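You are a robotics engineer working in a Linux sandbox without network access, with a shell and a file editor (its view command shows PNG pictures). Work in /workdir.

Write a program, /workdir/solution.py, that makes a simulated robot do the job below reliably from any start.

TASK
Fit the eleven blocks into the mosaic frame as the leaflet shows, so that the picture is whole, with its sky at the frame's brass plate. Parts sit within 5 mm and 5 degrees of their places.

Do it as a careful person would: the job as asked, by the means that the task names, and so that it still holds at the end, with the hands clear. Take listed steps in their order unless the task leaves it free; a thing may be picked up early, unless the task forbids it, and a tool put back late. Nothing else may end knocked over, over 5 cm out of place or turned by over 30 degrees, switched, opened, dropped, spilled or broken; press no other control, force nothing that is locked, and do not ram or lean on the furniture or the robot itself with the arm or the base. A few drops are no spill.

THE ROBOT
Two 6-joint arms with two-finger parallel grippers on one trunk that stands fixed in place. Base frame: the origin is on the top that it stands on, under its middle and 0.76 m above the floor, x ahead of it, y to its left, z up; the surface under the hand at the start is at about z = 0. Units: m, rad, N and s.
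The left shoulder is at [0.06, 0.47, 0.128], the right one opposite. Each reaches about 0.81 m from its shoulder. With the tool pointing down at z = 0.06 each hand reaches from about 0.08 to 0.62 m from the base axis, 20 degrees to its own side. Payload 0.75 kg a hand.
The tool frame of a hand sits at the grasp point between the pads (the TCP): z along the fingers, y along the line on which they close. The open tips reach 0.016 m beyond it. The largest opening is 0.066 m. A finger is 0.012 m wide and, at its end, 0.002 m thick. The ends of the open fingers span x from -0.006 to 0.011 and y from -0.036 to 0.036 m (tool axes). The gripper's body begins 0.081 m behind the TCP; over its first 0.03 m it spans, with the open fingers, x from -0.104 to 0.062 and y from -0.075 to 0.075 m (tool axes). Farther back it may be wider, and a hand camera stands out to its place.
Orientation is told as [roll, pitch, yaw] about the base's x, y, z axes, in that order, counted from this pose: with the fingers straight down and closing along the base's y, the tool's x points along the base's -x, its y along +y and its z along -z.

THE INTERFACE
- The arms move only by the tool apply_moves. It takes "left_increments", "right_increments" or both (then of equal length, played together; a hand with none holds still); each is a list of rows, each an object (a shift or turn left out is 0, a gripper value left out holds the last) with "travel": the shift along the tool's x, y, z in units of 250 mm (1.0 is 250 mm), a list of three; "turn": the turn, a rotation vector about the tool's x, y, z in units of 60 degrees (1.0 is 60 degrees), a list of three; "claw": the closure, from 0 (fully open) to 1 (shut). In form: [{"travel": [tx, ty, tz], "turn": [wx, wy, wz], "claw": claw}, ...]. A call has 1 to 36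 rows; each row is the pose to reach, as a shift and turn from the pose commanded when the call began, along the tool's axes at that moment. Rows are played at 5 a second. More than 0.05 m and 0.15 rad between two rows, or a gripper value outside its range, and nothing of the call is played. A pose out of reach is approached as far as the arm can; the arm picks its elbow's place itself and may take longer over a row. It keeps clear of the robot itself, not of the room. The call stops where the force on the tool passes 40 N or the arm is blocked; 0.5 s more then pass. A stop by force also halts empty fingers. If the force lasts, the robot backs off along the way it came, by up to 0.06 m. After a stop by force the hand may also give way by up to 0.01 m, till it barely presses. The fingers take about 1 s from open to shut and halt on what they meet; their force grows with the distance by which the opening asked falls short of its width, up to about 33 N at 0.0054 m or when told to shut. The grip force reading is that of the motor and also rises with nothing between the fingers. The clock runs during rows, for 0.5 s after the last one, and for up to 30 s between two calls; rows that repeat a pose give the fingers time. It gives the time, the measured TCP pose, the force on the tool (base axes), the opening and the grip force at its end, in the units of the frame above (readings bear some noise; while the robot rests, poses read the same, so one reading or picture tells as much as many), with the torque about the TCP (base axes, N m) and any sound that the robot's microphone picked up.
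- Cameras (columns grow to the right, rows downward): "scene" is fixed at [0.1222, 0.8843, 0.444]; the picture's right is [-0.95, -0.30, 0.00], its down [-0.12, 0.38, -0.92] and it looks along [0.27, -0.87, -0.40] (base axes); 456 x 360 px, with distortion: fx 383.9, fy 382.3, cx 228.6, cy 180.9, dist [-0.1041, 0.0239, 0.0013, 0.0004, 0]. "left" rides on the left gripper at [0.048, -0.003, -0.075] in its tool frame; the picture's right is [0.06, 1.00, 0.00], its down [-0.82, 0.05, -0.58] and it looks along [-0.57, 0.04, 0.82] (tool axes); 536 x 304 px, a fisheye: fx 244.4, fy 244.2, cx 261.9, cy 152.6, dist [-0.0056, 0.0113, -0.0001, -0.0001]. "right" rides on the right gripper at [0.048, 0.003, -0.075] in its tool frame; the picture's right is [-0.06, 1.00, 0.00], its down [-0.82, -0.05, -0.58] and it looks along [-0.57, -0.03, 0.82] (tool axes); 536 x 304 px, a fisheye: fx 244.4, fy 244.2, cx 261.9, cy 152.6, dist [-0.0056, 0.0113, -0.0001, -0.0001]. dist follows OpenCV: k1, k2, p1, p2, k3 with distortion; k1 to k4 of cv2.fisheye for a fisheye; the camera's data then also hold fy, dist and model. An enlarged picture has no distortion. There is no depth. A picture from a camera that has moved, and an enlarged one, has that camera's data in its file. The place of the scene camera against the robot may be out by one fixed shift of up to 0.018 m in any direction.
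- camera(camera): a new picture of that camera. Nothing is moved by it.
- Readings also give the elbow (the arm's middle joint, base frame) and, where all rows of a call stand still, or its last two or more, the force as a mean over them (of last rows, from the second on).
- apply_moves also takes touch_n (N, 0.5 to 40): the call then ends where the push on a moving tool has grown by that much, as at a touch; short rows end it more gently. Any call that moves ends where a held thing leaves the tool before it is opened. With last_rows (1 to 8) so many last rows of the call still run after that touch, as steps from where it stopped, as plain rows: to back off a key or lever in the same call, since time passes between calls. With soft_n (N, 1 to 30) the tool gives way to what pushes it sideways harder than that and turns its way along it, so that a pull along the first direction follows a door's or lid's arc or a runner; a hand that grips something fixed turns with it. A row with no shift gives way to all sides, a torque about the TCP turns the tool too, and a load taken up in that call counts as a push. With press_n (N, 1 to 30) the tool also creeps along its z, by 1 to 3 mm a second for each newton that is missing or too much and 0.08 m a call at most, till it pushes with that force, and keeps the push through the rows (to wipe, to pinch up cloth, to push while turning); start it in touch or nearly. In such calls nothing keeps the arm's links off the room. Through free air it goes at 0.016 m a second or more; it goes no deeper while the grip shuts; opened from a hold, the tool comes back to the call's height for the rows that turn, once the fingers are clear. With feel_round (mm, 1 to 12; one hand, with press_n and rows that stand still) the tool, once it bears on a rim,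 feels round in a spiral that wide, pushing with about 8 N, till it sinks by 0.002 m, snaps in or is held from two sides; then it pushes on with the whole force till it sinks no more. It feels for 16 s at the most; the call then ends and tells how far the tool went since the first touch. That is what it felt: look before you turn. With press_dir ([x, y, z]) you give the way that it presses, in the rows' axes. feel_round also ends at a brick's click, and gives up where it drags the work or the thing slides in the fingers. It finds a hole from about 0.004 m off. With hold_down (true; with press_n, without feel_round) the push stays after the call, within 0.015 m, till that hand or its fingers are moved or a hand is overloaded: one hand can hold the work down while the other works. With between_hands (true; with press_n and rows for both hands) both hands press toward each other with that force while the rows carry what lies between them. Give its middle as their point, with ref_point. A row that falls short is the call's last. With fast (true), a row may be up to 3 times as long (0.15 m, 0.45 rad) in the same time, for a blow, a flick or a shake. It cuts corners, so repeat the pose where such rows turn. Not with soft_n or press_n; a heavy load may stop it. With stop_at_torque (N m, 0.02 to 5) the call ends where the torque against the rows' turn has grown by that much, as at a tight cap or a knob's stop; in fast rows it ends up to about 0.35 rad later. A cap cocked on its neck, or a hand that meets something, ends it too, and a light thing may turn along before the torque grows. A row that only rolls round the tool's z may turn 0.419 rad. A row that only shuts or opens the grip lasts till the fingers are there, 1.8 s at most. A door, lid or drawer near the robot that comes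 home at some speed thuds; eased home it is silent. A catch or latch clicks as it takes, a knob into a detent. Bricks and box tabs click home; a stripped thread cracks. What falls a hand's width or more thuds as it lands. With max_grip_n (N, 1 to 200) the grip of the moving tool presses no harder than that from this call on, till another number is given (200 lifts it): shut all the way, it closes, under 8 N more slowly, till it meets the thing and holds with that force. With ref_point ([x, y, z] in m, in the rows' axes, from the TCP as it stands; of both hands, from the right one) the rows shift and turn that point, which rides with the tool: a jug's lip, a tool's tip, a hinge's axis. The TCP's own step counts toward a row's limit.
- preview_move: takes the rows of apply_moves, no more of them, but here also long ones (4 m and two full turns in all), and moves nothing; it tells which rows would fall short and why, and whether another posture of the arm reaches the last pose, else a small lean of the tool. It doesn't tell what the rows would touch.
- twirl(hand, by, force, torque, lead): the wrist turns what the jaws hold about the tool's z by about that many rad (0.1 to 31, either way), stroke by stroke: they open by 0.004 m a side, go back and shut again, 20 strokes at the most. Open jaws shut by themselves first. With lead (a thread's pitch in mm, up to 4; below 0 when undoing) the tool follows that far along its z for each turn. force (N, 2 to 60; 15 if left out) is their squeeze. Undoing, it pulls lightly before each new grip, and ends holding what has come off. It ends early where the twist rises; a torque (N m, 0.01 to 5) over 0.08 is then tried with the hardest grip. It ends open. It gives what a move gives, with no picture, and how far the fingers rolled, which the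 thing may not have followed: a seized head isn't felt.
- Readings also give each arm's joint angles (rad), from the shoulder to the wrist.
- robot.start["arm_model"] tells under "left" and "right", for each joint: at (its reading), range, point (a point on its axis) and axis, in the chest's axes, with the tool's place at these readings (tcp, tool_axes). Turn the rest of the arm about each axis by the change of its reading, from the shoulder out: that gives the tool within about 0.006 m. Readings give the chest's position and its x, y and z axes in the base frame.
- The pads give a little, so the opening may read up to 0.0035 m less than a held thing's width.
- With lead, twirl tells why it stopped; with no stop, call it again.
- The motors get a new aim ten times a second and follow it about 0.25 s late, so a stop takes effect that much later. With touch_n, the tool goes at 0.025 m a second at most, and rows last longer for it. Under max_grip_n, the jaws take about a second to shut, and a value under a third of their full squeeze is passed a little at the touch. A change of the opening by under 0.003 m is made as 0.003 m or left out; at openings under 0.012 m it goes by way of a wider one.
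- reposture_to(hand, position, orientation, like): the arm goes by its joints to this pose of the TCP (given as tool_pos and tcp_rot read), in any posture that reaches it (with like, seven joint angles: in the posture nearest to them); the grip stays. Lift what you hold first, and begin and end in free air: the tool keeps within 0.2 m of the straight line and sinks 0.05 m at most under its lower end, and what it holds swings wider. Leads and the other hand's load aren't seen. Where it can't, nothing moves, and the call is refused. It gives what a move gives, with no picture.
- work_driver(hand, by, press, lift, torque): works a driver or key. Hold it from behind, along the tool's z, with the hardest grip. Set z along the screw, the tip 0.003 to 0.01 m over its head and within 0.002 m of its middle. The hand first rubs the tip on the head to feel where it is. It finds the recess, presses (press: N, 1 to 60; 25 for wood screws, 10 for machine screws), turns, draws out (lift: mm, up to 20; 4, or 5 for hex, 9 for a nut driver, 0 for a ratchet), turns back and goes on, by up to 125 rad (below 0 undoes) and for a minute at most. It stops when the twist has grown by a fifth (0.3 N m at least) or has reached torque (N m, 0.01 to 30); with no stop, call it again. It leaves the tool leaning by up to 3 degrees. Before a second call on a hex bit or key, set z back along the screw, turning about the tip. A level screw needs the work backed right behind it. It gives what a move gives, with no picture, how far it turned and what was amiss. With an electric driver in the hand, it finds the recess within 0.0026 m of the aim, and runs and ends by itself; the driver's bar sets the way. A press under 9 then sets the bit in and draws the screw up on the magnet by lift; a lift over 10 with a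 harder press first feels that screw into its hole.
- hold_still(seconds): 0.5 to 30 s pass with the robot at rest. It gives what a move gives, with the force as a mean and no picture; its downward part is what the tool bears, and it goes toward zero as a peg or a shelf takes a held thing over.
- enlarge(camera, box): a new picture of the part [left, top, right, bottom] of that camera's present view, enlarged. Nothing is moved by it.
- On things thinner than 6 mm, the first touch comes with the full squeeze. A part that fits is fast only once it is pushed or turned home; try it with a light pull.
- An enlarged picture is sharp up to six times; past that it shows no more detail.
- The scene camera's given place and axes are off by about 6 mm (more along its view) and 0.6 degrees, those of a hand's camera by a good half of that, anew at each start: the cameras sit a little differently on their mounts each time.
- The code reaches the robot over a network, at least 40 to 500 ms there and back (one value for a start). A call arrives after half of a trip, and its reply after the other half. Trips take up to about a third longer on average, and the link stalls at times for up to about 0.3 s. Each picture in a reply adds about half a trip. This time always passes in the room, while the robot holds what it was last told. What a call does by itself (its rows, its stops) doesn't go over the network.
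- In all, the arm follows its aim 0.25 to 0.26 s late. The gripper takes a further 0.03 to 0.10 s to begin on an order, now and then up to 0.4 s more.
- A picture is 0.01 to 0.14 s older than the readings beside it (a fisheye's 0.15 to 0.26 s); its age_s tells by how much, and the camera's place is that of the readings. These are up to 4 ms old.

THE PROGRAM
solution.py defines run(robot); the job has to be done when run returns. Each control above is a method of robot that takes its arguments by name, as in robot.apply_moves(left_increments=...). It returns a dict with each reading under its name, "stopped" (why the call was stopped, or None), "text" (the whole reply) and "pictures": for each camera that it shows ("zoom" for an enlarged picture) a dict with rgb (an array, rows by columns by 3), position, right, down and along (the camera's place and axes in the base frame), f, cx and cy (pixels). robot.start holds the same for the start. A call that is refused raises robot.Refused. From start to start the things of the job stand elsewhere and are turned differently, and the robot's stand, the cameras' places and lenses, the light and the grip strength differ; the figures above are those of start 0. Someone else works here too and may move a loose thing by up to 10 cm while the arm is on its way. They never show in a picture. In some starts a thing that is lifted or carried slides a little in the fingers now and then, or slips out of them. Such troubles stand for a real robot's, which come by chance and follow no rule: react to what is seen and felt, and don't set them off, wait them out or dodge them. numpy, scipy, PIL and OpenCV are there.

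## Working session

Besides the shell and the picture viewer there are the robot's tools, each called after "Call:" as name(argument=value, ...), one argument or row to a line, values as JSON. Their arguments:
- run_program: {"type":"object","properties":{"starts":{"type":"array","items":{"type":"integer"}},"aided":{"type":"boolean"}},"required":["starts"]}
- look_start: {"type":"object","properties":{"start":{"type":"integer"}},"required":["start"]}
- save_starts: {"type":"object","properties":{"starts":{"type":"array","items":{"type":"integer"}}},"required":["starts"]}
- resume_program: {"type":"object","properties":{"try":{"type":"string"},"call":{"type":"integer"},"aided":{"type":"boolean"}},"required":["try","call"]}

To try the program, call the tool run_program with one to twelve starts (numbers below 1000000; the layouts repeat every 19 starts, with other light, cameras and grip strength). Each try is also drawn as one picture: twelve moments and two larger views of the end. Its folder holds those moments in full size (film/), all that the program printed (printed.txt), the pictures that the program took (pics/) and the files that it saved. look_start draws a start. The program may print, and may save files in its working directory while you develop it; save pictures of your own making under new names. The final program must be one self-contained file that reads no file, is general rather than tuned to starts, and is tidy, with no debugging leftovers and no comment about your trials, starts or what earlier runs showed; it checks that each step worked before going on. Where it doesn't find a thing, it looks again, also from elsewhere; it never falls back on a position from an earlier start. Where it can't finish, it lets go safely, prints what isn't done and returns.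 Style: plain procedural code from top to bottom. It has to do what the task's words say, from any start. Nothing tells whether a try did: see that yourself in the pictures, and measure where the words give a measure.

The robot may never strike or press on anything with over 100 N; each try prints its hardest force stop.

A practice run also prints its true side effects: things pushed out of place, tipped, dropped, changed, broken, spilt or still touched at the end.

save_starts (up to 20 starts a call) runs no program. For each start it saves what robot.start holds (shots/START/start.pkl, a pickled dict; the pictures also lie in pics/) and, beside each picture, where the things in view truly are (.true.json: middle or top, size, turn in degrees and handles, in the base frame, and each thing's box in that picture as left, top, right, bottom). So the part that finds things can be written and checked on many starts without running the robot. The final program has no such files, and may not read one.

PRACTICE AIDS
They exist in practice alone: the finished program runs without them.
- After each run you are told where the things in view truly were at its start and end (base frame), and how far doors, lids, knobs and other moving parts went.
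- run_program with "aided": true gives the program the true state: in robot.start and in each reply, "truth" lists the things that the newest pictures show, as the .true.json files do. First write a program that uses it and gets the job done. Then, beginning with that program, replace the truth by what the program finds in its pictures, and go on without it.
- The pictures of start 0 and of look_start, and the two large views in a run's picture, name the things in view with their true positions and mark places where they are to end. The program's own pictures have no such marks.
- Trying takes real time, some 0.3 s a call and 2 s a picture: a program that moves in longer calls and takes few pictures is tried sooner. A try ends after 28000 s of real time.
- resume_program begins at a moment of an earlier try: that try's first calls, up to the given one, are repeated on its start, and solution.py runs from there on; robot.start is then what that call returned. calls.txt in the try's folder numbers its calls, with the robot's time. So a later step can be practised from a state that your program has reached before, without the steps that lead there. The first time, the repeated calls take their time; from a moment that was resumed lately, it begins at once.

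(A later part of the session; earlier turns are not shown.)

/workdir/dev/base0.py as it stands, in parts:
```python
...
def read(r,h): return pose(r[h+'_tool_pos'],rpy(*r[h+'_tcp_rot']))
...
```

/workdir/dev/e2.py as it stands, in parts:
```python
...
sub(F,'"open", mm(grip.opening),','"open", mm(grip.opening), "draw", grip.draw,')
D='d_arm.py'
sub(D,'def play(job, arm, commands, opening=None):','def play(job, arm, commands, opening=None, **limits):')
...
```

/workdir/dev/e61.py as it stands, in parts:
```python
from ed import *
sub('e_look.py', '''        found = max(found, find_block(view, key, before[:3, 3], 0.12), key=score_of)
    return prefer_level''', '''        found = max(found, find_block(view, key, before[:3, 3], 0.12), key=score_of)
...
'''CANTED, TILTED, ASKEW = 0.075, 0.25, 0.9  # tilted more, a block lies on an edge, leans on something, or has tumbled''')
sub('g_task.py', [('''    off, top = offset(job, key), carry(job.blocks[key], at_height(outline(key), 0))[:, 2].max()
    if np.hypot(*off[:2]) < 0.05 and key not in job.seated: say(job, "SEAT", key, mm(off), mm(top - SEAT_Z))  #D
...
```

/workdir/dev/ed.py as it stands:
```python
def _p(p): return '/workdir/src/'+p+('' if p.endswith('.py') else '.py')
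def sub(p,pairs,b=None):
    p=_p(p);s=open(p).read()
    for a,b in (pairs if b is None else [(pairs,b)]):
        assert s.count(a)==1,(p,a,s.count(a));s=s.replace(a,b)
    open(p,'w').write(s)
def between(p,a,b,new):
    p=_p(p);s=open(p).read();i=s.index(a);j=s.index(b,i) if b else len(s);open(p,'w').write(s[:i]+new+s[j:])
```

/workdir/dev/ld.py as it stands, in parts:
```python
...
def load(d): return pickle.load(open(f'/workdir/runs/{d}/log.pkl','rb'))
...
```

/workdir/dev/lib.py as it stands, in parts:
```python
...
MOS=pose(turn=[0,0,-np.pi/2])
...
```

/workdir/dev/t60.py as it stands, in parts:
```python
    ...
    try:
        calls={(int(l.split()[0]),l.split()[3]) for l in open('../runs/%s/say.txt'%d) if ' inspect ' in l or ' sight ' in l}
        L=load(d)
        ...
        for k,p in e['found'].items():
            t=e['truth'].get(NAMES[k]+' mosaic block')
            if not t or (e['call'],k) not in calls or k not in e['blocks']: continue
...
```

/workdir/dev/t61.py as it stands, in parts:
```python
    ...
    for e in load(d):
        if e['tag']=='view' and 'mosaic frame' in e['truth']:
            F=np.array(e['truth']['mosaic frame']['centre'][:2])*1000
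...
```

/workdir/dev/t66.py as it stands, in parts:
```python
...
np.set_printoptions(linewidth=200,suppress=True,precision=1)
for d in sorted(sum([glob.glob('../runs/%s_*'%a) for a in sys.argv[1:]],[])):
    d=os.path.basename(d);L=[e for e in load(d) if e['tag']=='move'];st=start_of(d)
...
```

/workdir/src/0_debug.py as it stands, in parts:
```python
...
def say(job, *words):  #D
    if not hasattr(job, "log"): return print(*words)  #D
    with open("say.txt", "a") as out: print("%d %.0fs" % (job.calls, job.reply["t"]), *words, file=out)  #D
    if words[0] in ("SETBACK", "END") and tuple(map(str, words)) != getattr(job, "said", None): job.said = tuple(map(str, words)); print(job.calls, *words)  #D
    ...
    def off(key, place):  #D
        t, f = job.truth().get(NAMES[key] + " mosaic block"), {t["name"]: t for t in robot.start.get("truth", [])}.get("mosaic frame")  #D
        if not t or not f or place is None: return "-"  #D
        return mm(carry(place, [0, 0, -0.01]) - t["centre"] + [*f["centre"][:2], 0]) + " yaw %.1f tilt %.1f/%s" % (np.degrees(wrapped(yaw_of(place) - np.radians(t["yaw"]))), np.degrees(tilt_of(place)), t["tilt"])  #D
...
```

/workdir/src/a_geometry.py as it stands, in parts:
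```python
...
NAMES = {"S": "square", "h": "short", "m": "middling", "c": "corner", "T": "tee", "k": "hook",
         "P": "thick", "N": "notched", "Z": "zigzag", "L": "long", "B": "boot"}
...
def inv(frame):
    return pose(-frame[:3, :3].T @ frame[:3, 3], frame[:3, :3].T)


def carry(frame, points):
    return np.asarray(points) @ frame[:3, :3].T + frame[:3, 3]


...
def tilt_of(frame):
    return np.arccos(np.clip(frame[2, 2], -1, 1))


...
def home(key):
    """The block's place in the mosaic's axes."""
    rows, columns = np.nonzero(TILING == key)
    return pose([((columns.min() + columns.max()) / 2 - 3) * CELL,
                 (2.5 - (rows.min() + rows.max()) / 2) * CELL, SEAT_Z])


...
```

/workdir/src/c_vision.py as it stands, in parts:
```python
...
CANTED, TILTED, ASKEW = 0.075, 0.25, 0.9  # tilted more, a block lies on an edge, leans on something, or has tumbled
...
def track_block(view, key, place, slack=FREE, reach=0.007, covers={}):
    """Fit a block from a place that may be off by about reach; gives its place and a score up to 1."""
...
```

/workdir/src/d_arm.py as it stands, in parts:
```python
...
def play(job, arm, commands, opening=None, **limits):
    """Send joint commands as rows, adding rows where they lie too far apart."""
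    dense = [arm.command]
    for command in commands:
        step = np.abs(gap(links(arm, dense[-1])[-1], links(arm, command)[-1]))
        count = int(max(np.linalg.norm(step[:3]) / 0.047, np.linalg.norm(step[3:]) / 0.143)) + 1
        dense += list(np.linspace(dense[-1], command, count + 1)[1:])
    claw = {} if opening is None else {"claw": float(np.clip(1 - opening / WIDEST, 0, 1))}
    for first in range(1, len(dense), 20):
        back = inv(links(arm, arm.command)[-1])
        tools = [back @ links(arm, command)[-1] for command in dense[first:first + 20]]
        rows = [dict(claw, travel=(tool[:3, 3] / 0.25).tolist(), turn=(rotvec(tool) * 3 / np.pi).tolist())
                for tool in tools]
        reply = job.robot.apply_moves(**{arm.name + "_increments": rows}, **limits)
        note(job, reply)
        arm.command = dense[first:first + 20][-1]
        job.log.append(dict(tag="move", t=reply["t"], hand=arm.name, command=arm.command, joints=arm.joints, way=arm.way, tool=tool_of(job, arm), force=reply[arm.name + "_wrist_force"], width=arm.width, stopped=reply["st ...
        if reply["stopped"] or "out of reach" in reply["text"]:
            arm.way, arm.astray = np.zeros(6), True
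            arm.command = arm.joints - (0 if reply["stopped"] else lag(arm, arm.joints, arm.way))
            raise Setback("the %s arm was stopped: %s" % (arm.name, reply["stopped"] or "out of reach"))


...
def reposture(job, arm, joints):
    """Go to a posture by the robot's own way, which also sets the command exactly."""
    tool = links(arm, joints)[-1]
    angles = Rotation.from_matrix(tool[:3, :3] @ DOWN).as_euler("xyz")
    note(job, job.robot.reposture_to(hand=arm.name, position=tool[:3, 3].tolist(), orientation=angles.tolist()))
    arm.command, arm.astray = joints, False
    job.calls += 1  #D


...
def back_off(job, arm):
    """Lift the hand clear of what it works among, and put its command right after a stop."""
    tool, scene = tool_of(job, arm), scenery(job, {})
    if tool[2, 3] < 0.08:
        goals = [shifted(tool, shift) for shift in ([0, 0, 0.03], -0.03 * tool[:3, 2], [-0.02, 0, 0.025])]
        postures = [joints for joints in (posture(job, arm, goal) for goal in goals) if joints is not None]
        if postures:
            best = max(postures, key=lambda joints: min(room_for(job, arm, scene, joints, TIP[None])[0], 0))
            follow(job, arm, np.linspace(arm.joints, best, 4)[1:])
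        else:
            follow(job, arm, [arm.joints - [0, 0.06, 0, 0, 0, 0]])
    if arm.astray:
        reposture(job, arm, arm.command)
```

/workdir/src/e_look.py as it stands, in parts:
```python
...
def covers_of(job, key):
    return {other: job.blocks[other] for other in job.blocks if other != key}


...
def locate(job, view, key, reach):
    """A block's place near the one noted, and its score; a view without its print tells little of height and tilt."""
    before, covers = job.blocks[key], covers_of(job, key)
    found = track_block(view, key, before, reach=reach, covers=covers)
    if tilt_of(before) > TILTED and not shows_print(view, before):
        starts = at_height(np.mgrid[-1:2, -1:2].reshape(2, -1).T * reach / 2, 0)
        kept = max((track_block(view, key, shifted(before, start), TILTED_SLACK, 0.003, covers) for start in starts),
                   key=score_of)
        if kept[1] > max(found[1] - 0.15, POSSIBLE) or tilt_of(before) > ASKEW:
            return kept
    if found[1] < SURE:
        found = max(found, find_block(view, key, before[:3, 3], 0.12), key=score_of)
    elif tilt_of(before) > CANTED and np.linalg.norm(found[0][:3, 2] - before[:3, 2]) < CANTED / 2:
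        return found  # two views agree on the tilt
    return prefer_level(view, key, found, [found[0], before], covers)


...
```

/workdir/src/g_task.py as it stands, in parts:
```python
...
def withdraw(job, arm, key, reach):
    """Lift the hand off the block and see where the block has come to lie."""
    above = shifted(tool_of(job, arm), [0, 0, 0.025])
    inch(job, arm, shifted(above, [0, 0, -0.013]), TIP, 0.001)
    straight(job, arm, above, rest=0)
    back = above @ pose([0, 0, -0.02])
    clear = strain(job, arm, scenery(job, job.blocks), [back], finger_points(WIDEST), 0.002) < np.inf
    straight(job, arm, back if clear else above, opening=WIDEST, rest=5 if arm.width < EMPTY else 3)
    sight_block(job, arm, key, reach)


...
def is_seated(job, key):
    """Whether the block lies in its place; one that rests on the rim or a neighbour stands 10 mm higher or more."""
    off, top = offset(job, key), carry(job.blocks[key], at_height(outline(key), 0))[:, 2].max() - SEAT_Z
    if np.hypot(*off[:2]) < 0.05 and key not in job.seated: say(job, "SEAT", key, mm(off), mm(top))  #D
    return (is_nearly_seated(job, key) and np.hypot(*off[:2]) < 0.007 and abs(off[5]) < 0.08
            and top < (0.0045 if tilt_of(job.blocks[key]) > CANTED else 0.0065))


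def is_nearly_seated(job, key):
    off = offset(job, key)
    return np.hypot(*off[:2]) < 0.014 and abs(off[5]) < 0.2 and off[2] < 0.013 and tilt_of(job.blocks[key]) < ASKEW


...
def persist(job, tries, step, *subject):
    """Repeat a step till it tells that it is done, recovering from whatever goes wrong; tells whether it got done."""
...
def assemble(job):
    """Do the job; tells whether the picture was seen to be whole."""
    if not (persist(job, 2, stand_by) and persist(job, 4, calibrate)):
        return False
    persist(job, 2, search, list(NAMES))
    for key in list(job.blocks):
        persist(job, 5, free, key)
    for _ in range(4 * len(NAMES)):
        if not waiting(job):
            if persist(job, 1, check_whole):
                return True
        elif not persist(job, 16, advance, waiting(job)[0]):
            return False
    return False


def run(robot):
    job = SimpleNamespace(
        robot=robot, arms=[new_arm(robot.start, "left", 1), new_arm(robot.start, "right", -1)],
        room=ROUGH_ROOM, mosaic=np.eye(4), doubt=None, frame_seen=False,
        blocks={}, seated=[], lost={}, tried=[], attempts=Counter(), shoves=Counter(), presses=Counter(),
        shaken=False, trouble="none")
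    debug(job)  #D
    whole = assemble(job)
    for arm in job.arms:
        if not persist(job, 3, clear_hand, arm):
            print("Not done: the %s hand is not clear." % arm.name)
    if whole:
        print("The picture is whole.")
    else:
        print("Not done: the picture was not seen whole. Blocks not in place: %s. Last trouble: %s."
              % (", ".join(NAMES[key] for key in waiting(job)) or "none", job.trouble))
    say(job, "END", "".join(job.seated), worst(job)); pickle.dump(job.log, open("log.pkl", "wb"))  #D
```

```bash
cd /workdir/dev; python3 - <<'E'
from ed import *
sub('d_arm.py','''            arm.way, arm.astray = np.zeros(6), True
''','''            for each in job.arms:  # a stop alters the commands of both arms
                each.way, each.astray = np.zeros(6), True
''')
E
sed -n '/^def trace(/,/^def way_out/p' ../src/f_plan.py
cat > t67.py <<'E'
from lib import *
import re
for d in sorted(sum([glob.glob('../runs/%s_*'%a) for a in sys.argv[1:]],[])):
    d=os.path.basename(d);S=open('../runs/%s/say.txt'%d).read().split('\n')
    idx=[i for i,l in enumerate(S) if ' between ' in l and ' stroke ' in S[i+1]]
    if not idx: continue
    V=[e for e in load(d) if e['tag']=='view']
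    for i in idx:
        k=S[i+1].split()[3];n=NAMES[k]+' mosaic block'
        j=[j for j in range(i,min(i+30,len(S))) if 'dragged' in S[j]]
        if not j: continue
        c=int(S[j[0]].split()[0])
        a=[e for e in V if e['call']<c and n in e['truth']][-1];b=[e for e in V if e['call']>c and n in e['truth']][0]
        o=lambda e:np.r_[(carry(inv(MOS),np.r_[np.array(e['truth'][n]['centre'][:2])-[f for f in V if f['call']<=e['call'] and 'mosaic frame' in f['truth']][-1]['truth']['mosaic frame']['centre'][:2],0])[:2]-home(k)[:2,3])*1000,e['truth'][n]['yaw']+90].round().astype(int)
        nxt=[l for l in S[j[0]:j[0]+20] if ' between ' in l or ' entry ' in l]
        print(d,c,k,S[i+1].split()[4],' '.join(S[i].split()[3:]),'->',' '.join(nxt[0].split()[2:]) if nxt else '',o(a),o(b),'|',re.sub(' +',' ',' '.join(S[j[0]].split()[4:5]+S[j[0]].split()[6:9]+S[j[0]].split()[12:])))
E
python3 t67.py 046 047 049 050
```

```text
def trace(job, arm, tool, shift):
    """The postures of a stroke, which presses the harder the farther it has gone, or None."""
    shifts = np.linspace(np.zeros(3), shift, int(np.linalg.norm(shift) / 0.002) + 2)
    postures = [posture(job, arm, shifted(tool, each - [0, 0, min(0.006 + 0.0015 * count, 0.013)]))
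                for count, each in enumerate(shifts)]
    return None if any(joints is None for joints in postures) else postures


def stroke(job, key, spots, shift):
    """How the closed fingertips can lie on one of these spots of the block's top and draw it along, or None.

    Only the pads hold by friction, so the hand leans no more than it must, and only about the line on which they close.
    """
    place, scene, fingers, options = job.blocks[key], scenery(job, covers_of(job, key)), finger_points(0), []
    for lean, toward in product((0, 12, -12, 20, -20, 30, -30, 40, -40), range(0, 360, 10)):
        turn = Rotation.from_euler("yz", [lean, toward], degrees=True).as_matrix() @ DOWN
        contact = TIP - [0.005 * np.sign(np.round(turn[:, 0] @ place[:3, 2], 1)), 0, 0]
        for (rank, spot), arm in product(enumerate(spots), job.arms):
            cost, tool = abs(lean) / 40 + 0.1 * rank, pose(carry(place, [*spot, 0]), turn) @ pose(-contact)
            if turn @ [0.32, 0, -0.95] @ place[:3, 2] > 0.45 and all(cost < option.cost + 0.3 for option in options):
                tools = [tool, tool @ pose([0, 0, -0.05]), shifted(tool, [0, 0, 0.01]), shifted(tool, shift)]
                cost += strain(job, arm, scene, tools, fingers, -0.0012)
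                if cost < np.inf and trace(job, arm, tool, shift):
                    options.append(SimpleNamespace(cost=cost, arm=arm, tool=tool, spot=np.r_[spot, 0], shift=shift))
    for move in sorted(options, key=lambda option: option.cost)[:20]:
        if route(job, move.arm, scenery(job, job.blocks), tool_of(job, move.arm), move.tool @ pose([0, 0, -0.05]),
                 finger_points(WIDEST)):
            say(job, "stroke", key, move.arm.name, "cost", round(move.cost, 2), "spot", mm(move.spot), "shift", mm(shift), "axis", move.tool[:3, 2].round(2), "x", move.tool[:3, 0].round(2))  #D
            return move
    return None


def can_grip(job, key, place, others, most):
    """Whether the block can be gripped by its sides at this place, among these others, at a cost under most."""
    scene = scenery(job, dict(others, **{key: place}))
    return any(pick_cost(job, arm, scene, place @ grip.tool, grip) < most
               for grip in sorted(side_grips(key), key=lambda grip: grip.cost) for arm in job.arms)


def way_out(job, key):
046_start380 354 m left [-0.8] [-1.7] -> between [-0.7] [0.1] [-3  1  0] [-1  0  1] | -9.7 [5.1 -10.6 0.7 [-7.2, 10.0, 12.2]
046_start380 364 m left [-0.7] [0.1] -> entry [1.3 -3.6 15.7] room [0.8] [0. 1. 0.] [-1  0  1] [1 0 2] | -7.9 [4.3 -8.6 0.4 [-6.8, 11.8, 10.2]
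046_start380 405 N left [0.7] [1.7] -> between [-1.3] [1.8] [ 0 -1  0] [-1 -2  0] | 8.7 [-0.2 0.9 0.4 [6.1, -10.9, 7.9]
046_start381 352 m left [-0.1] [-1.3] -> between [-0.9] [-0.7] [-3  0  0] [-1  0  0] | -9.3 [4.0 -11.9 0.9 [-6.9, 9.4, 12.5]
046_start381 362 m left [-0.9] [-0.7] -> entry [0.7 -1.0 16.7] room [0.8] [0. 1. 0.] [-1  0  0] [0 0 1] | -8.7 [3.4 -10.7 0.2 [-6.6, 11.1, 11.1]
046_start381 407 N left [1.8] [1.6] -> between [1.6] [1.5] [ 2 -1  0] [ 2 -1  0] | 9.8 [-0.7 1.7 1.2 [6.0, -11.9, 9.4]
046_start381 418 N left [1.6] [1.5] -> entry [1.7 -1.7 11.7] room [1.1] [1. 0. 0.] [ 2 -1  0] [ 2 -1  0] | 9.6 [-0.0 1.8 1.0 [6.3, -12.2, 8.3]
046_start382 366 m right [-0.6] [-2.1] -> between [-0.8] [1.3] [-3  1  0] [1 0 1] | -10.1 [-0.2 -3.8 -0.6 [6.6, 11.9, 6.9]
046_start382 415 N right [1.6] [1.7] -> between [-1.2] [2.0] [ 1 -1  1] [-2  1  0] | 9.6 [2.6 6.8 0.1 [-10.1, -20.3, 16.2]
046_start383 322 m left [-0.7] [-2.3] -> between [-0.6] [-0.3] [-2  1  0] [-1  1  1] | -10.3 [4.4 -13.1 1.4 [-7.7, 9.7, 11.9]
046_start383 334 m left [-0.6] [-0.3] -> entry [1.5 -4.6 19.3] room [0.8] [0. 1. 0.] [-1  1  1] [0 1 3] | -8.3 [3.8 -10.2 0.1 [-8.2, 12.1, 11.3]
046_start383 376 N left [1.3] [2.0] -> between [-0.6] [1.9] [2 0 0] [0 0 0] | 9.3 [-0.3 2.1 0.8 [4.7, -11.7, 7.8]
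046_start384 355 m left [-0.5] [-1.8] -> between [-0.6] [-0.3] [-2  1  0] [-1  1  1] | -9.8 [4.1 -11.2 0.2 [-6.0, 9.6, 10.7]
046_start384 367 m left [-0.6] [-0.3] -> entry [1.5 -3.9 16.5] room [0.8] [0. 1. 0.] [-1  1  1] [1 0 2] | -8.3 [3.5 -9.5 -0.6 [-5.6, 9.7, 11.6]
046_start384 408 N left [0.8] [1.7] -> between [-1.3] [1.6] [1 1 0] [-2  0  0] | 8.8 [0.7 0.8 0.3 [5.2, -12.5, 7.7]
046_start385 380 m left [-0.4] [-1.0] -> between [-0.7] [1.7] [-2  1  0] [1 0 3] | -9.0 [3.5 -10.0 -0.6 [-8.2, 12.6, 11.0]
046_start385 422 N left [1.0] [1.7] -> between [-1.3] [1.8] [ 1 -1  0] [-2 -2  0] | 9.0 [-0.3 1.7 0.6 [5.1, -11.5, 7.4]
046_start386 312 m right [-0.7] [-1.8] -> between [-0.6] [-1.4] [-2  1  0] [-2  0  0] | -9.8 [-0.0 -1.6 0.2 [5.5, 11.2, 8.6]
046_start386 323 m right [-0.6] [-1.4] -> entry [0.2 -2.2 35.0] room [0.1] [1. 0. 0.] [-2  0  0] [-2  1  0] | -9.4 [0.1 -1.1 0.3 [6.6, 10.3, 8.2]
046_start388 324 m right [-0.6] [-1.9] -> between [-0.9] [1.2] [-2 -1  0] [ 1 -2  1] | -9.9 [0.5 -2.3 0.2 [4.8, 11.1, 8.8]
046_start388 374 N left [1.0] [1.7] -> between [-1.4] [1.7] [1 0 0] [-2  0  0] | 9.0 [-0.4 1.5 0.9 [4.1, -13.3, 7.5]
046_start389 368 m left [-0.4] [-1.7] -> between [-0.7] [0.2] [-2  1  0] [-1  1  2] | -9.7 [0.6 -11.3 0.5 [-6.5, 10.2, 12.1]
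046_start389 380 m left [-0.7] [0.2] -> entry [1.4 -2.5 13.7] room [0.8] [0. 1. 0.] [-1  1  2] [1 1 3] | -7.8 [0.7 -10.4 -0.2 [-7.1, 11.9, 10.7]
046_start389 435 N left [0.8] [1.8] -> between [-1.4] [2.0] [1 0 0] [-2 -1  0] | 8.8 [-2.9 -0.2 0.6 [5.2, -12.1, 8.6]
046_start390 265 m right [-0.6] [-2.0] -> between [-0.7] [-1.5] [-2  1  0] [-2  1  0] | -10.0 [0.1 -1.7 0.8 [4.4, 9.2, 8.0]
046_start390 276 m right [-0.7] [-1.5] -> entry [0.1 -4.0 32.9] room [0.2] [1. 0. 0.] [-2  1  0] [-2  1  0] | -9.5 [0.2 -1.4 0.9 [4.6, 8.7, 9.7]
046_start391 298 m right [-0.9] [-1.7] -> between [-1.0] [-0.5] [-3  0  0] [-1  0  0] | -9.7 [-0.4 -1.8 0.3 [5.5, 12.0, 8.0]
046_start391 309 m right [-1.0] [-0.5] -> entry [1.2 -0.5 3.0] room [0.8] [0. 1. 0.] [-1  0  0] [ 2 -1  1] | -8.5 [0.1 -1.3 0.5 [4.3, 11.5, 8.0]
046_start391 353 N left [0.4] [1.3] -> between [-1.3] [2.0] [1 1 0] [-1  0  0] | 8.4 [0.3 1.6 1.8 [5.9, -14.5, 7.4]
047_start387 360 m left [0.0] [-1.7] -> between [-0.5] [0.6] [-3  1  0] [0 0 2] | -9.7 [4.2 -11.2 0.1 [-5.7, 9.5, 12.4]
047_start387 371 T left [-0.5] [0.6] -> entry [1.0 -4.9 22.8] room [0.7] [0. 1. 0.] [ 0 -5  0] [-1 -5  0] | 7.5 [0.3 -0.2 0.7 [5.1, -9.9, 8.1]
047_start387 414 N left [0.9] [0.9] -> between [-1.0] [1.0] [ 0 -1  0] [-1 -2  0] | 8.9 [-0.3 0.8 0.5 [5.1, -11.5, 8.0]
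047_start392 299 m right [-1.1] [-1.8] -> between [-0.8] [-1.0] [-2  0  0] [-1  0  0] | -9.8 [-0.4 -1.0 -0.1 [5.3, 8.7, 8.9]
047_start392 310 m right [-0.8] [-1.0] -> entry [0.9 -5.9 29.2] room [0.6] [0. 1. 0.] [-1  0  0] [0 0 1] | -9.0 [-0.5 0.1 -0.0 [6.4, 8.7, 7.5]
047_start393 360 m left [-0.7] [-1.7] -> between [-0.9] [0.1] [-3  1  0] [-1  1  1] | -9.7 [4.0 -13.2 1.3 [-7.3, 9.9, 13.0]
047_start393 372 m left [-0.9] [0.1] -> entry [1.3 -3.4 15.9] room [0.8] [0. 1. 0.] [-1  1  1] [0 1 2] | -7.9 [5.2 -10.4 0.1 [-1.8, 3.5, 10.9]
047_start393 421 N left [0.9] [1.8] -> between [-0.7] [1.7] [0 0 0] [-1 -1  0] | 8.9 [0.2 -0.6 0.3 [4.9, -12.0, 7.9]
047_start394 358 m right [-0.4] [-1.5] -> between [-0.8] [-0.6] [-2  1  0] [0 0 0] | -9.5 [-1.9 -1.8 -0.3 [5.9, 11.0, 7.8]
047_start394 368 m right [-0.8] [-0.6] -> entry [0.8 -2.1 14.5] room [0.8] [0. 1. 0.] [0 0 0] [ 2 -1  1] | -8.6 [0.4 -1.8 0.2 [6.5, 10.0, 8.1]
047_start394 416 N right [1.6] [1.6] -> between [-1.3] [1.8] [ 2 -4  0] [-1 -2  0] | 9.6 [3.5 8.8 0.7 [-7.4, -17.9, 18.3]
047_start395 349 m right [-0.5] [-2.1] -> between [-0.5] [-0.2] [-2  1  0] [0 0 1] | -10.1 [-0.6 -1.3 0.2 [6.7, 10.8, 8.1]
047_start395 360 m right [-0.5] [-0.2] ->  [0 0 1] [1 0 1] | -8.2 [0.1 -0.7 0.1 [6.1, 11.2, 8.5]
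047_start396 368 m left [-0.8] [-1.9] -> between [-0.9] [0.3] [-3  0  0] [-1  0  1] | -9.9 [3.4 -11.6 0.5 [-8.2, 10.9, 11.6]
047_start396 378 m left [-0.9] [0.3] -> entry [1.5 -3.4 9.3] room [0.8] [0. 1. 0.] [-1  0  1] [1 0 2] | -7.7 [3.4 -8.4 -0.3 [-9.2, 13.0, 10.5]
047_start397 322 m right [-0.4] [-2.1] -> between [-0.7] [-1.2] [-3  1  0] [-2  1  1] | -10.1 [-0.3 -2.4 0.0 [5.3, 9.0, 8.1]
047_start397 333 m right [-0.7] [-1.2] -> entry [0.5 -2.6 32.5] room [0.5] [0. 1. 0.] [-2  1  1] [-2  1  1] | -9.2 [-0.6 -1.6 -0.3 [4.0, 7.2, 7.7]
047_start398 327 m right [-1.3] [-1.6] -> between [-0.7] [-1.1] [-3 -1  0] [-2 -1  0] | -9.6 [0.8 -1.3 -0.4 [5.4, 11.0, 7.3]
047_start398 338 m right [-0.7] [-1.1] ->  [-2 -1  0] [ 1 -2  1] | -9.1 [-0.3 -1.9 0.3 [6.5, 10.4, 6.8]
047_start402 393 m left [-0.6] [-2.3] -> between [-0.7] [0.0] [-3  1  0] [-1  0  1] | -10.3 [3.9 -12.7 1.5 [-7.4, 12.2, 12.2]
047_start402 403 m left [-0.7] [0.0] -> entry [1.5 -4.6 13.3] room [0.8] [0. 1. 0.] [-1  0  1] [0 0 2] | -8.0 [3.4 -8.4 0.0 [-6.9, 10.5, 12.1]
047_start402 444 N left [1.2] [1.7] -> between [-0.9] [1.9] [ 1 -2  0] [-1 -3  0] | 9.2 [-0.3 1.4 0.7 [4.7, -11.8, 8.3]
047_start406 410 m left [-0.4] [-1.9] -> between [-1.0] [-0.6] [-2  1 -1] [-1  1  0] | -9.9 [4.4 -12.3 1.1 [-5.5, 8.6, 11.4]
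047_start406 420 m left [-1.0] [-0.6] -> entry [1.0 -4.3 22.8] room [0.8] [0. 1. 0.] [-1  1  0] [0 1 1] | -8.6 [3.9 -10.3 -0.2 [-7.3, 9.4, 11.4]
047_start406 464 N left [1.3] [1.6] -> between [1.3] [1.4] [ 1 -1  0] [ 1 -1  0] | 9.3 [0.1 0.4 2.0 [5.1, -11.3, 9.6]
047_start406 476 N left [1.3] [1.4] -> entry [1.9 -1.7 8.8] room [1.3] [1. 0. 0.] [ 1 -1  0] [ 1 -1  0] | 9.3 [-0.4 2.3 2.0 [5.6, -10.7, 9.3]
047_start425 375 m left [-0.3] [-2.1] -> between [-0.8] [1.6] [-2  1  0] [0 0 3] | -10.1 [6.2 -12.6 1.0 [-9.0, 12.7, 15.2]
049_start400 333 m left [-0.3] [-1.8] -> between [-0.5] [-0.8] [-2  1  0] [-1  0  1] | -9.8 [4.8 -12.2 0.3 [-6.6, 10.9, 11.1]
049_start400 345 m left [-0.5] [-0.8] -> entry [0.8 -2.6 24.5] room [0.7] [0. 1. 0.] [-1  0  1] [0 0 1] | -8.8 [4.5 -11.2 -0.4 [-4.3, 6.7, 11.8]
049_start419 392 m left [-0.7] [-2.0] -> between [-0.6] [-0.5] [-2  0  0] [-1  0  1] | -10.0 [5.4 -11.9 1.0 [-7.1, 12.4, 11.2]
049_start419 404 m left [-0.6] [-0.5] -> entry [1.1 -2.9 19.9] room [0.7] [0. 1. 0.] [-1  0  1] [0 0 2] | -8.5 [4.2 -10.5 0.1 [-7.2, 10.4, 10.9]
049_start419 446 N left [0.4] [1.4] -> between [0.4] [1.3] [ 0 -2  0] [ 0 -1  0] | 8.4 [0.6 0.9 0.4 [5.4, -12.9, 8.8]
049_start419 457 N left [0.4] [1.3] -> entry [1.0 -2.0 5.6] room [1.4] [1. 0. 0.] [ 0 -1  0] [ 0 -1  0] | 8.4 [0.4 0.9 0.9 [5.7, -12.2, 8.5]
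049_start437 349 m left [-0.5] [-2.1] -> between [-0.9] [-0.2] [-3  1  0] [-1  0  1] | -10.1 [5.2 -11.4 1.6 [-7.4, 10.0, 12.2]
049_start437 361 m left [-0.9] [-0.2] -> entry [0.8 -1.9 13.7] room [0.8] [0. 1. 0.] [-1  0  1] [1 0 2] | -8.2 [4.7 -7.5 1.1 [-6.9, 10.9, 11.7]
049_start437 402 N left [1.1] [1.5] -> between [-1.0] [1.7] [1 0 0] [-1 -1  0] | 9.1 [-0.4 1.3 1.9 [6.2, -11.3, 9.2]
049_start438 287 k right [-2.6] [-2.0] -> between [-2.6] [-0.5] [-2  1  0] [0 0 1] | -10.0 [-1.3 -2.5 -0.3 [6.5, 11.0, 6.6]
049_start438 334 m left [-0.5] [-2.7] -> between [-0.9] [0.8] [-2  1 -3] [1 1 0] | -10.7 [5.5 -11.2 0.1 [-6.6, 11.4, 11.7]
049_start438 378 N left [1.3] [1.5] -> between [0.2] [1.3] [1 1 0] [0 1 0] | 9.3 [-1.4 1.1 0.9 [5.9, -11.2, 8.1]
049_start438 389 N left [0.2] [1.3] -> entry [0.2 -1.6 0.2] room [2.2] [1. 0. 0.] [0 1 0] [-1  0  0] | 8.2 [-0.3 1.3 1.0 [6.2, -12.8, 6.8]
049_start440 388 m left [-0.5] [-2.1] -> between [-0.9] [0.2] [-2  1  0] [-1  0  1] | -10.1 [3.8 -12.0 1.3 [-6.2, 9.9, 12.0]
049_start440 400 m left [-0.9] [0.2] -> entry [1.4 -3.1 18.1] room [0.8] [0. 1. 0.] [-1  0  1] [0 0 2] | -7.8 [4.4 -8.6 0.2 [-6.6, 11.2, 10.4]
049_start440 444 N left [0.8] [1.3] -> between [0.8] [1.2] [1 0 0] [1 0 0] | 8.8 [-0.2 1.5 1.6 [4.4, -11.2, 8.6]
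049_start440 456 N left [0.8] [1.2] -> entry [1.0 -1.7 -5.1] room [1.1] [1. 0. 0.] [1 0 0] [1 0 0] | 8.8 [-0.4 0.0 1.7 [5.1, -12.1, 8.8]
049_start442 364 m left [0.1] [-1.5] -> between [-0.9] [-0.1] [-3  0  0] [-1  0  1] | -9.5 [3.7 -12.8 1.5 [-6.8, 9.7, 12.5]
049_start442 376 m left [-0.9] [-0.1] -> entry [1.2 -1.9 8.3] room [0.8] [0. 1. 0.] [-1  0  1] [0 0 2] | -8.1 [3.6 -9.1 -0.3 [-2.2, 4.9, 11.8]
049_start442 420 N left [1.2] [1.7] -> between [1.1] [1.6] [ 1 -1  0] [ 1 -1  0] | 9.2 [-0.8 1.8 1.4 [4.8, -11.9, 9.3]
049_start442 431 N left [1.1] [1.6] -> entry [1.6 -1.8 2.8] room [1.3] [1. 0. 0.] [ 1 -1  0] [ 1 -1  0] | 9.1 [-0.2 2.0 1.5 [4.8, -11.0, 8.8]
049_start444 373 m left [-0.5] [-1.8] -> between [-0.8] [-0.8] [-3  1  0] [-2  1  1] | -9.8 [5.1 -13.2 1.6 [-5.3, 8.5, 11.1]
049_start444 383 m left [-0.8] [-0.8] -> entry [1.1 -4.8 20.7] room [0.7] [0. 1. 0.] [-2  1  1] [0 0 2] | -8.8 [4.4 -10.4 0.3 [-6.8, 10.2, 9.9]
049_start444 426 N left [0.8] [1.4] -> between [0.7] [1.2] [ 1 -1  0] [ 1 -1  0] | 8.8 [-0.3 2.0 1.0 [5.4, -10.6, 8.2]
049_start444 437 N left [0.7] [1.2] -> entry [1.1 -1.6 4.1] room [1.3] [1. 0. 0.] [ 1 -1  0] [ 1 -1  0] | 8.7 [0.2 1.4 1.1 [4.4, -9.9, 8.8]
049_start445 284 m right [-0.8] [-1.5] -> between [-0.9] [-1.8] [-3  0  0] [-2  0  1] | -9.5 [-0.4 -2.8 0.3 [3.9, 9.8, 8.0]
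049_start445 294 m right [-0.9] [-1.8] -> entry [0.0 -1.7 36.5] room [0.3] [0. 1. 0.] [-2  0  1] [-2  0  1] | -9.8 [-1.0 -2.1 0.3 [4.3, 10.4, 8.2]
049_start450 363 m left [1.7] [-1.9] -> between [1.5] [0.4] [-3  1  0] [-1  1  1] | -9.9 [3.0 -11.9 -2.6 [-5.5, 8.9, 11.2]
049_start450 375 T left [1.5] [0.4] ->  [ 2 -7  0] [ 2 -7  0] | 9.5 [-1.2 1.4 0.2 [5.7, -11.3, 9.5]
049_start451 340 m right [-0.4] [-1.3] -> between [-1.1] [-0.1] [-2  1  0] [0 0 0] | -9.3 [-1.0 -1.9 0.5 [6.4, 10.6, 8.0]
049_start451 351 m right [-1.1] [-0.1] -> entry [1.0 -4.9 17.7] room [0.8] [0. 1. 0.] [0 0 0] [1 0 1] | -8.1 [0.0 -0.8 0.0 [6.8, 10.2, 7.6]
049_start452 387 m right [-1.8] [-2.1] -> between [-0.3] [-1.7] [-3  0  0] [-2  0  0] | -10.1 [-0.1 0.4 0.6 [7.1, 11.6, 9.8]
049_start452 399 m right [-0.3] [-1.7] -> entry [0.6 -1.0 18.7] room [0.7] [0. 1. 0.] [-2  0  0] [0 0 1] | -9.7 [0.5 -0.2 0.6 [6.6, 10.6, 9.6]
049_start455 301 m right [-0.6] [-2.0] -> between [-0.7] [0.3] [-2  0  0] [ 0 -1  1] | -10.0 [-0.3 -2.3 0.5 [6.1, 10.1, 8.6]
049_start455 313 m right [-0.7] [0.3] -> entry [1.5 -3.5 18.3] room [0.8] [0. 1. 0.] [ 0 -1  1] [ 2 -1  1] | -7.7 [0.1 -0.4 0.3 [5.7, 10.8, 7.4]
050_start444 362 m left [-0.4] [-1.8] -> between [-0.8] [-0.1] [-2  1  0] [-1  1  1] | -9.8 [4.8 -11.4 1.2 [-5.9, 10.3, 10.4]
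050_start444 373 m left [-0.8] [-0.1] -> entry [1.1 -4.8 20.2] room [0.7] [0. 1. 0.] [-1  1  1] [0 0 2] | -8.1 [4.2 -9.3 0.1 [-3.3, 4.9, 10.9]
050_start444 416 N left [1.2] [1.6] -> between [1.2] [1.5] [ 1 -1  0] [ 1 -1  0] | 9.2 [-0.5 1.5 1.3 [5.2, -11.9, 8.8]
050_start444 427 N left [1.2] [1.5] -> entry [1.7 -2.1 3.9] room [1.0] [1. 0. 0.] [ 1 -1  0] [ 1 -1  0] | 9.2 [-0.2 1.1 1.0 [5.3, -10.9, 8.5]
050_start445 274 m right [-0.4] [-1.4] -> between [-0.9] [-1.7] [-3  1  0] [-2  0  0] | -9.4 [-0.4 -2.4 -0.2 [4.7, 10.5, 7.7]
050_start445 285 m right [-0.9] [-1.7] -> entry [-0.1 -2.7 37.6] room [0.2] [1. 0. 0.] [-2  0  0] [-2  1  1] | -9.7 [-0.6 -1.4 1.3 [4.6, 10.7, 9.2]
050_start451 343 m right [-0.5] [-1.3] -> between [-1.0] [1.0] [-2  0  0] [ 2 -1  1] | -9.3 [-0.3 -1.8 0.6 [7.0, 10.0, 8.0]
050_start451 390 N right [1.5] [1.6] -> between [-1.2] [1.9] [ 2 -5  0] [-1 -4  0] | 9.5 [2.6 6.3 0.7 [-8.2, -18.4, 18.7]
050_start460 356 m left [-0.8] [-1.9] -> between [-0.8] [-0.6] [-3  0  0] [-2  0  1] | -9.9 [3.9 -11.3 0.8 [-5.8, 10.8, 10.8]
050_start460 368 m left [-0.8] [-0.6] -> entry [0.9 -2.1 19.3] room [0.8] [0. 1. 0.] [-2  0  1] [-1  0  2] | -8.6 [4.2 -9.8 -0.0 [-6.6, 10.4, 10.1]
050_start460 417 N left [1.1] [1.5] -> between [1.0] [1.4] [ 1 -1  0] [ 1 -2  0] | 9.1 [0.1 1.4 1.2 [5.5, -11.5, 8.6]
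050_start460 428 N left [1.0] [1.4] -> entry [1.4 -1.9 7.4] room [1.3] [1. 0. 0.] [ 1 -2  0] [ 1 -2  0] | 9.0 [0.2 0.9 1.1 [5.2, -10.9, 9.1]
050_start461 407 m left [-0.5] [-1.6] -> between [-0.6] [-1.1] [-3  0  0] [-2  1  0] | -9.6 [4.5 -14.8 0.1 [-5.8, 9.5, 12.1]
050_start461 418 m left [-0.6] [-1.1] ->  [-2  1  0] [-1  0  1] | -9.1 [4.8 -15.1 -0.3 [-5.5, 11.1, 12.9]
050_start461 466 N left [1.9] [1.6] -> between [-1.4] [1.5] [1 0 1] [-1 -1  0] | 9.9 [0.8 -1.1 1.2 [4.4, -8.7, 9.0]
050_start462 347 m right [-1.3] [-1.8] -> between [-0.7] [-0.1] [-3  0  0] [-1 -1  0] | -9.8 [-0.5 -1.5 -0.4 [6.9, 10.8, 7.1]
050_start462 359 m right [-0.7] [-0.1] -> entry [0.8 -3.0 27.5] room [0.7] [0. 1. 0.] [-1 -1  0] [-1  0  1] | -8.1 [0.6 0.2 -0.1 [6.8, 10.5, 8.2]
050_start464 326 m right [-0.6] [-1.4] -> between [-0.9] [-1.5] [-2  0  0] [-1  0  0] | -9.4 [-0.2 -2.1 -0.8 [3.8, 12.0, 9.1]
050_start464 338 m right [-0.9] [-1.5] -> entry [-0.0 -1.9 25.2] room [0.6] [0. 1. 0.] [-1  0  0] [-1  0  1] | -9.5 [-1.4 -2.0 0.0 [4.7, 10.1, 8.2]
050_start464 434 m right [0.4] [-1.0] -> between [-0.0] [-0.2] [0 0 1] [0 0 1] | -9.0 [-1.0 -0.2 0.5 [4.6, 10.9, 9.1]
050_start464 446 m right [-0.0] [-0.2] ->  [0 0 1] [0 0 1] | -8.2 [1.2 -0.7 0.9 [4.7, 9.7, 10.0]
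050_start464 537 T left [1.4] [2.1] -> between [2.2] [2.1] [ 2 -2  2] [ 2 -2  2] | 9.4 [2.6 2.5 0.4 [4.9, -12.0, 8.5]
050_start464 549 T left [2.2] [2.1] ->  [ 2 -2  2] [ 2 -2  2] | 10.2 [3.7 4.1 0.6 [6.0, -13.6, 9.0]
050_start465 340 m left [-0.2] [-1.7] -> between [-0.9] [1.6] [-2  1  0] [1 0 2] | -9.7 [1.1 -13.0 0.6 [-7.9, 13.3, 12.6]
050_start465 390 N left [0.0] [1.4] -> between [-0.9] [1.5] [ 1 -1  0] [ 0 -1 -1] | 8.0 [-0.9 0.1 1.6 [5.6, -11.9, 8.1]
050_start466 274 m right [-0.8] [-1.9] -> between [-0.7] [-0.6] [-3  0  0] [-1  0  1] | -9.9 [-0.6 -1.3 -0.1 [4.4, 8.4, 8.5]
050_start466 286 m right [-0.7] [-0.6] -> entry [0.9 -5.0 24.9] room [0.7] [0. 1. 0.] [-1  0  1] [-1  0  1] | -8.6 [-0.6 -0.6 -0.0 [5.1, 9.0, 7.4]
050_start467 281 k right [-1.6] [-0.1] -> between [-1.4] [1.7] [0 0 0] [0 0 0] | -8.1 [0.6 0.4 -1.4 [3.5, 7.9, 10.2]
050_start467 325 m right [-0.5] [-1.8] -> between [-1.1] [0.5] [-2  0  0] [ 1 -1  0] | -9.8 [0.3 -1.5 0.5 [5.2, 10.9, 8.7]
050_start467 391 N right [1.0] [1.4] -> between [-1.2] [1.6] [1 1 0] [-2  2  0] | 9.0 [1.7 7.7 1.7 [-7.8, -20.1, 18.5]
050_start468 300 m right [-0.7] [-1.6] -> between [-1.1] [0.2] [-2  0  0] [1 0 0] | -9.6 [-0.9 -1.3 -0.1 [4.2, 8.7, 8.5]
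050_start468 311 m right [-1.1] [0.2] -> entry [1.2 -2.5 15.8] room [0.8] [0. 1. 0.] [1 0 0] [ 2 -1  1] | -7.8 [-0.7 -0.6 0.2 [5.7, 9.5, 7.6]
050_start472 359 m left [-0.9] [-2.1] -> between [-1.1] [-0.3] [-3  0  0] [-1  0  1] | -10.1 [4.1 -12.0 1.0 [-6.5, 10.1, 11.7]
050_start472 371 m left [-1.1] [-0.3] -> entry [1.2 -3.0 15.9] room [0.8] [0. 1. 0.] [-1  0  1] [0 0 2] | -8.3 [4.9 -10.3 0.4 [-4.9, 9.2, 10.8]
050_start472 414 N left [1.1] [1.7] -> between [-0.7] [1.6] [ 1 -2 -1] [ 0 -2 -1] | 9.1 [-0.3 0.5 0.6 [6.4, -13.3, 7.5]
```

```bash
cd /workdir/dev; python3 - <<'E'
from ed import *
sub('d_arm.py',[('''    arm.command, arm.astray = joints, False
''','''    arm.command = joints
'''),('''    if arm.astray:
        reposture''','''    if arm.astray:
        arm.astray = False
        reposture''')])
sub('g_task.py','persist(job, 16, advance','persist(job, 30, advance')
E
cd ..; grep -v "inch\|frame " runs/050_start472/say.txt | awk '$1>=505 && $1<=535' | cut -c1-170; echo; grep -v "inch\|frame " runs/050_start451/say.txt | awk '$1>=48 && $1<=75' | cut -c1-200; echo; tail -24 runs/050_start466/say.txt | cut -c1-120
```

```text
508 951s   at grip [0.7 0.1 -1.3 2.6 -0.3 -3.2]
511 956s    load B 0.84 width 0.0262 slid [-1.2 0.1 -0.4 5.9 7.9 -1.8] off [0.7 -1.4 2.2] yaw -0.2 tilt 0.6/0
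515 971s    load B 0.87 width 0.0262 slid [-0.1 -0.0 0.1 1.1 -5.9 1.4] off [-0.7 -0.4 -0.2] yaw 0.1 tilt 0.8/1
515 971s    NOW [0.6 -2.4 33.9 -9.4 6.6 -3.6] off [-1.3 -0.7 -0.1] yaw -0.2 tilt 0.7/1
515 971s   entry [4.4 -1.1 2.6] room [2.8] [0. 1. 0.]
518 975s    load B 0.82 width 0.0262 slid [0.0 -0.0 -0.0 1.1 0.6 0.1] off [-1.4 -0.4 -0.9] yaw 0.3 tilt 0.5/1
518 975s    NOW [5.4 -0.1 24.3 2.2 -16.2 9.4] off [-1.1 -0.3 -0.7] yaw 0.5 tilt 0.9/1
518 975s   entry [4.8 -1.0 3.1] room [2.7] [0. 1. 0.]
520 977s    load B 0.86 width 0.0262 slid [-0.1 0.0 0.0 3.6 5.2 1.2] off [-0.5 -0.1 -0.5] yaw 0.2 tilt 0.7/1
520 977s    NOW [3.8 -1.1 13.8 -0.8 6.2 1.0] off [-1.1 0.1 -0.2] yaw 0.1 tilt 0.4/1
520 977s   rise [10.0]
525 984s    load B 0.9 width 0.0262 slid [0.0 -0.0 -0.0 1.5 1.3 0.1] off [-0.7 0.0 0.0] yaw -0.4 tilt 1.4/2
525 984s    NOW [1.0 1.1 11.0 -12.4 21.4 12.6] off [-0.8 -0.3 -0.0] yaw -0.3 tilt 1.4/2
530 992s SETBACK out of the left arm's reach
531 994s SEAT B [0.7 -0.4 1.3 -22.5 32.4 15.2] [3.2]
531 994s SEAT B [0.7 -0.4 1.3 -22.5 32.4 15.2] [3.2]
535 1007s   inspect k 0.83 off [-1.6 -0.9 0.5] yaw -0.1 tilt 0.0/0
535 1007s   inspect B 0.85 off [-0.8 -0.5 -0.7] yaw 0.5 tilt 0.0/0
535 1007s   inspect c 0.83 off [-1.6 -0.6 0.6] yaw 0.2 tilt 0.0/0
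535 1007s   inspect P 0.93 off [-1.7 -0.6 -0.1] yaw 0.5 tilt 0.0/0
535 1007s   inspect Z 0.86 off [-0.7 -0.4 -0.8] yaw 0.4 tilt 0.0/0
535 1007s   inspect m 0.86 off [-1.3 -0.8 0.2] yaw -0.5 tilt 0.0/0
535 1007s SEAT k [0.9 0.4 0.5 0.0 -0.0 -2.2] [0.5]
535 1007s SEAT B [0.5 1.2 -0.7 -0.5 -0.2 9.1] [-0.6]
535 1007s SEAT c [0.6 0.4 0.6 -0.6 0.3 2.7] [0.6]
535 1007s SEAT P [-0.4 1.3 -0.1 0.7 -0.1 9.4] [-0.1]
535 1007s SEAT Z [0.4 1.3 -0.8 0.2 0.6 7.0] [-0.7]
535 1007s SEAT m [-0.2 0.7 0.2 0.2 0.1 -9.6] [0.2]
535 1007s SEAT k [0.9 0.4 0.5 0.0 -0.0 -2.2] [0.5]
535 1007s SEAT k [0.9 0.4 0.5 0.0 -0.0 -2.2] [0.5]
535 1007s SEAT B [0.5 1.2 -0.7 -0.5 -0.2 9.1] [-0.6]
535 1007s SEAT B [0.5 1.2 -0.7 -0.5 -0.2 9.1] [-0.6]
535 1007s SEAT c [0.6 0.4 0.6 -0.6 0.3 2.7] [0.6]
535 1007s SEAT c [0.6 0.4 0.6 -0.6 0.3 2.7] [0.6]
535 1007s SEAT P [-0.4 1.3 -0.1 0.7 -0.1 9.4] [-0.1]
535 1007s SEAT P [-0.4 1.3 -0.1 0.7 -0.1 9.4] [-0.1]
535 1007s SEAT Z [0.4 1.3 -0.8 0.2 0.6 7.0] [-0.7]
535 1007s SEAT Z [0.4 1.3 -0.8 0.2 0.6 7.0] [-0.7]
535 1007s SEAT m [-0.2 0.7 0.2 0.2 0.1 -9.6] [0.2]
535 1007s SEAT m [-0.2 0.7 0.2 0.2 0.1 -9.6] [0.2]

52 139s   at grip [-0.3 0.9 -0.7 2.4 12.6 -5.2]
53 141s   soft 0.047 [9.2 5.5 1.0] yaw 37.3 tilt 9.4/4
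54 141s    [10.5 6.3 1.2] yaw 37.3 tilt 9.3/4
55 143s SETBACK the right arm was stopped: stopped in row 4 (right hand): the held thing left the tool; the commanded pose is now the measured one
56 145s SETBACK the right arm was stopped: stopped in row 3 (right hand): the held thing left the tool; the commanded pose is now the measured one
62 157s   sight m 0.8 moved [-10.7 -4.1 0.3 -16.8 -75.5 220.3] off [-1.5 -0.9 0.9] yaw 0.6 tilt 0.1/0
62 157s plan m right cost 2.91 at [-0.0 -21.0 -5.0] width 0.027 yaw -93 pitch 40 closing [ 0.99 -0.   -0.16] open [34.5] draw 0.04 room [6.2 3.0] stage [0.0 -300.0 29.0 0.0 0.0 0.0]
65 189s   sight m 0.8 moved [2.3 1.7 1.1 -0.4 0.9 4.5] off [0.8 0.8 2.0] yaw 0.9 tilt 0.1/0
67 190s   sight m 0.79 moved [0.9 -0.7 -1.1 0.3 0.2 -5.0] off [1.6 0.1 0.9] yaw 0.6 tilt 0.1/0
71 195s   at grip [-0.4 -0.7 -0.1 0.4 -4.5 -5.2]
72 196s   soft 0.0278 [1.0 -0.2 0.7] yaw 0.4 tilt 9.1/0
73 196s    [2.2 0.4 1.0] yaw 0.3 tilt 9.1/0
75 199s   drawn 0.0278 [2.7 0.4 1.0] yaw 0.5 tilt 8.8/0

465 704s SEAT m [-1.7 1.2 -0.6 1.3 -0.2 -6.0] [-0.5]
465 704s SEAT m [-1.7 1.2 -0.6 1.3 -0.2 -6.0] [-0.5]
467 707s    frame 0.80 0.95 0.34 [0.4 0.8 0.3 2.9 1.8 1.4] moved [0.2 0.9 0.5 -3.5 2.5 -1.0]
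467 707s   inspect h 0.89 off [3.8 0.3 -4.1] yaw -0.1 tilt 0.1/0
467 707s   inspect L 0.81 off [-0.9 -0.4 -1.1] yaw -0.1 tilt 0.0/0
467 707s   inspect N 0.88 off [-0.6 0.1 -0.4] yaw 0.3 tilt 0.0/0
467 707s   inspect S 0.87 off [-0.0 1.0 -1.0] yaw -0.1 tilt 0.1/0
467 707s   inspect T 0.88 off [-0.4 0.7 -0.7] yaw 0.3 tilt 0.0/0
467 707s SEAT h [-1.3 4.8 -4.1 1.3 0.0 -1.7] [-4.1]
467 707s SEAT L [-0.6 1.1 -1.1 0.1 0.3 -0.9] [-1.1]
467 707s SEAT N [-1.1 1.4 -0.4 0.3 0.1 4.7] [-0.4]
467 707s SEAT S [-1.0 1.9 -1.0 1.4 0.0 -1.4] [-1.0]
467 707s SEAT T [-0.7 1.6 -0.7 -0.0 -0.0 5.9] [-0.7]
467 707s SEAT h [-1.3 4.8 -4.1 1.3 0.0 -1.7] [-4.1]
467 707s SEAT h [-1.3 4.8 -4.1 1.3 0.0 -1.7] [-4.1]
467 707s SEAT L [-0.6 1.1 -1.1 0.1 0.3 -0.9] [-1.1]
467 707s SEAT L [-0.6 1.1 -1.1 0.1 0.3 -0.9] [-1.1]
467 707s SEAT N [-1.1 1.4 -0.4 0.3 0.1 4.7] [-0.4]
467 707s SEAT N [-1.1 1.4 -0.4 0.3 0.1 4.7] [-0.4]
467 707s SEAT S [-1.0 1.9 -1.0 1.4 0.0 -1.4] [-1.0]
467 707s SEAT S [-1.0 1.9 -1.0 1.4 0.0 -1.4] [-1.0]
467 707s SEAT T [-0.7 1.6 -0.7 -0.0 -0.0 5.9] [-0.7]
467 707s SEAT T [-0.7 1.6 -0.7 -0.0 -0.0 5.9] [-0.7]
468 711s END kBcPZmhLNST worst 5.0 mm 0.4 deg
```

```bash
cd /workdir/dev; python3 - <<'E'
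from ed import *
sub('g_task.py',[('''    """Lift the hand off the block and see where the block has come to lie."""
''','''    """Lift the hand off the block and see where the block has come to lie."""
    job.unseen.add(key)
'''),('''    return (is_nearly_seated(job, key) and np.hypot(*off[:2]) < 0.007 and abs(off[5]) < 0.08
            and top < (0.0045 if tilt_of(job.blocks[key]) > CANTED else 0.0065))
''','''    return (key not in job.unseen and is_nearly_seated(job, key) and np.hypot(*off[:2]) < 0.007 and abs(off[5]) < 0.08
            and top < (0.0045 if tilt_of(job.blocks[key]) > CANTED else 0.0065))
'''),('''    """Whether the block lies in its place; one that rests on the rim or a neighbour stands 10 mm higher or more."""''',
'''    """Whether the block was seen in its place; one that rests on the rim or a neighbour is 10 mm higher or more."""'''),
('''        blocks={}, seated=[], lost={}, tried=[], attempts=Counter(), shoves=Counter(), presses=Counter(),
        shaken=False, trouble="none")''','''        blocks={}, seated=[], unseen=set(), lost={}, tried=[],
        attempts=Counter(), shoves=Counter(), presses=Counter(), shaken=False, trouble="none")''')])
sub('e_look.py',[('''    before, covers = job.blocks[key], covers_of(job, key)
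    found = track_block(view, key, before, reach=reach, covers=covers)
''','''    before, covers = job.blocks[key], covers_of(job, key)
    job.unseen.discard(key)
    found = track_block(view, key, before, reach=reach, covers=covers)
''')])
sub('../dev/lib.py','tried=[],','tried=[],unseen=set(),')
E
cd ..; grep -n "def let_go" -A10 src/g_task.py; ./build.sh final; python3 dev/lint.py; ./build.sh
```

```text
63:def let_go(job, arm):
64-    """Stop pushing, open the fingers a little and withdraw; over a neighbour's edge they open less, not to shove it."""
65-    key, tool = arm.held, tool_of(job, arm)
66-    job.blocks[key], arm.held = resting(job, key, tool @ arm.hold), None
67-    deep = carry(tool, TIP)[2] < job.blocks[key][2, 3] - 0.003
68-    arm.way = np.zeros(6)
69-    play(job, arm, [arm.joints - lag(arm, arm.joints, arm.way)] * 3, min(arm.width + PLAY + 0.002 * deep, WIDEST))
70-    withdraw(job, arm, key, 0.006)
71-
72-
73-def drag(job, key, move):
2166 lines
unused top ['run']
twice []
2230 lines
```

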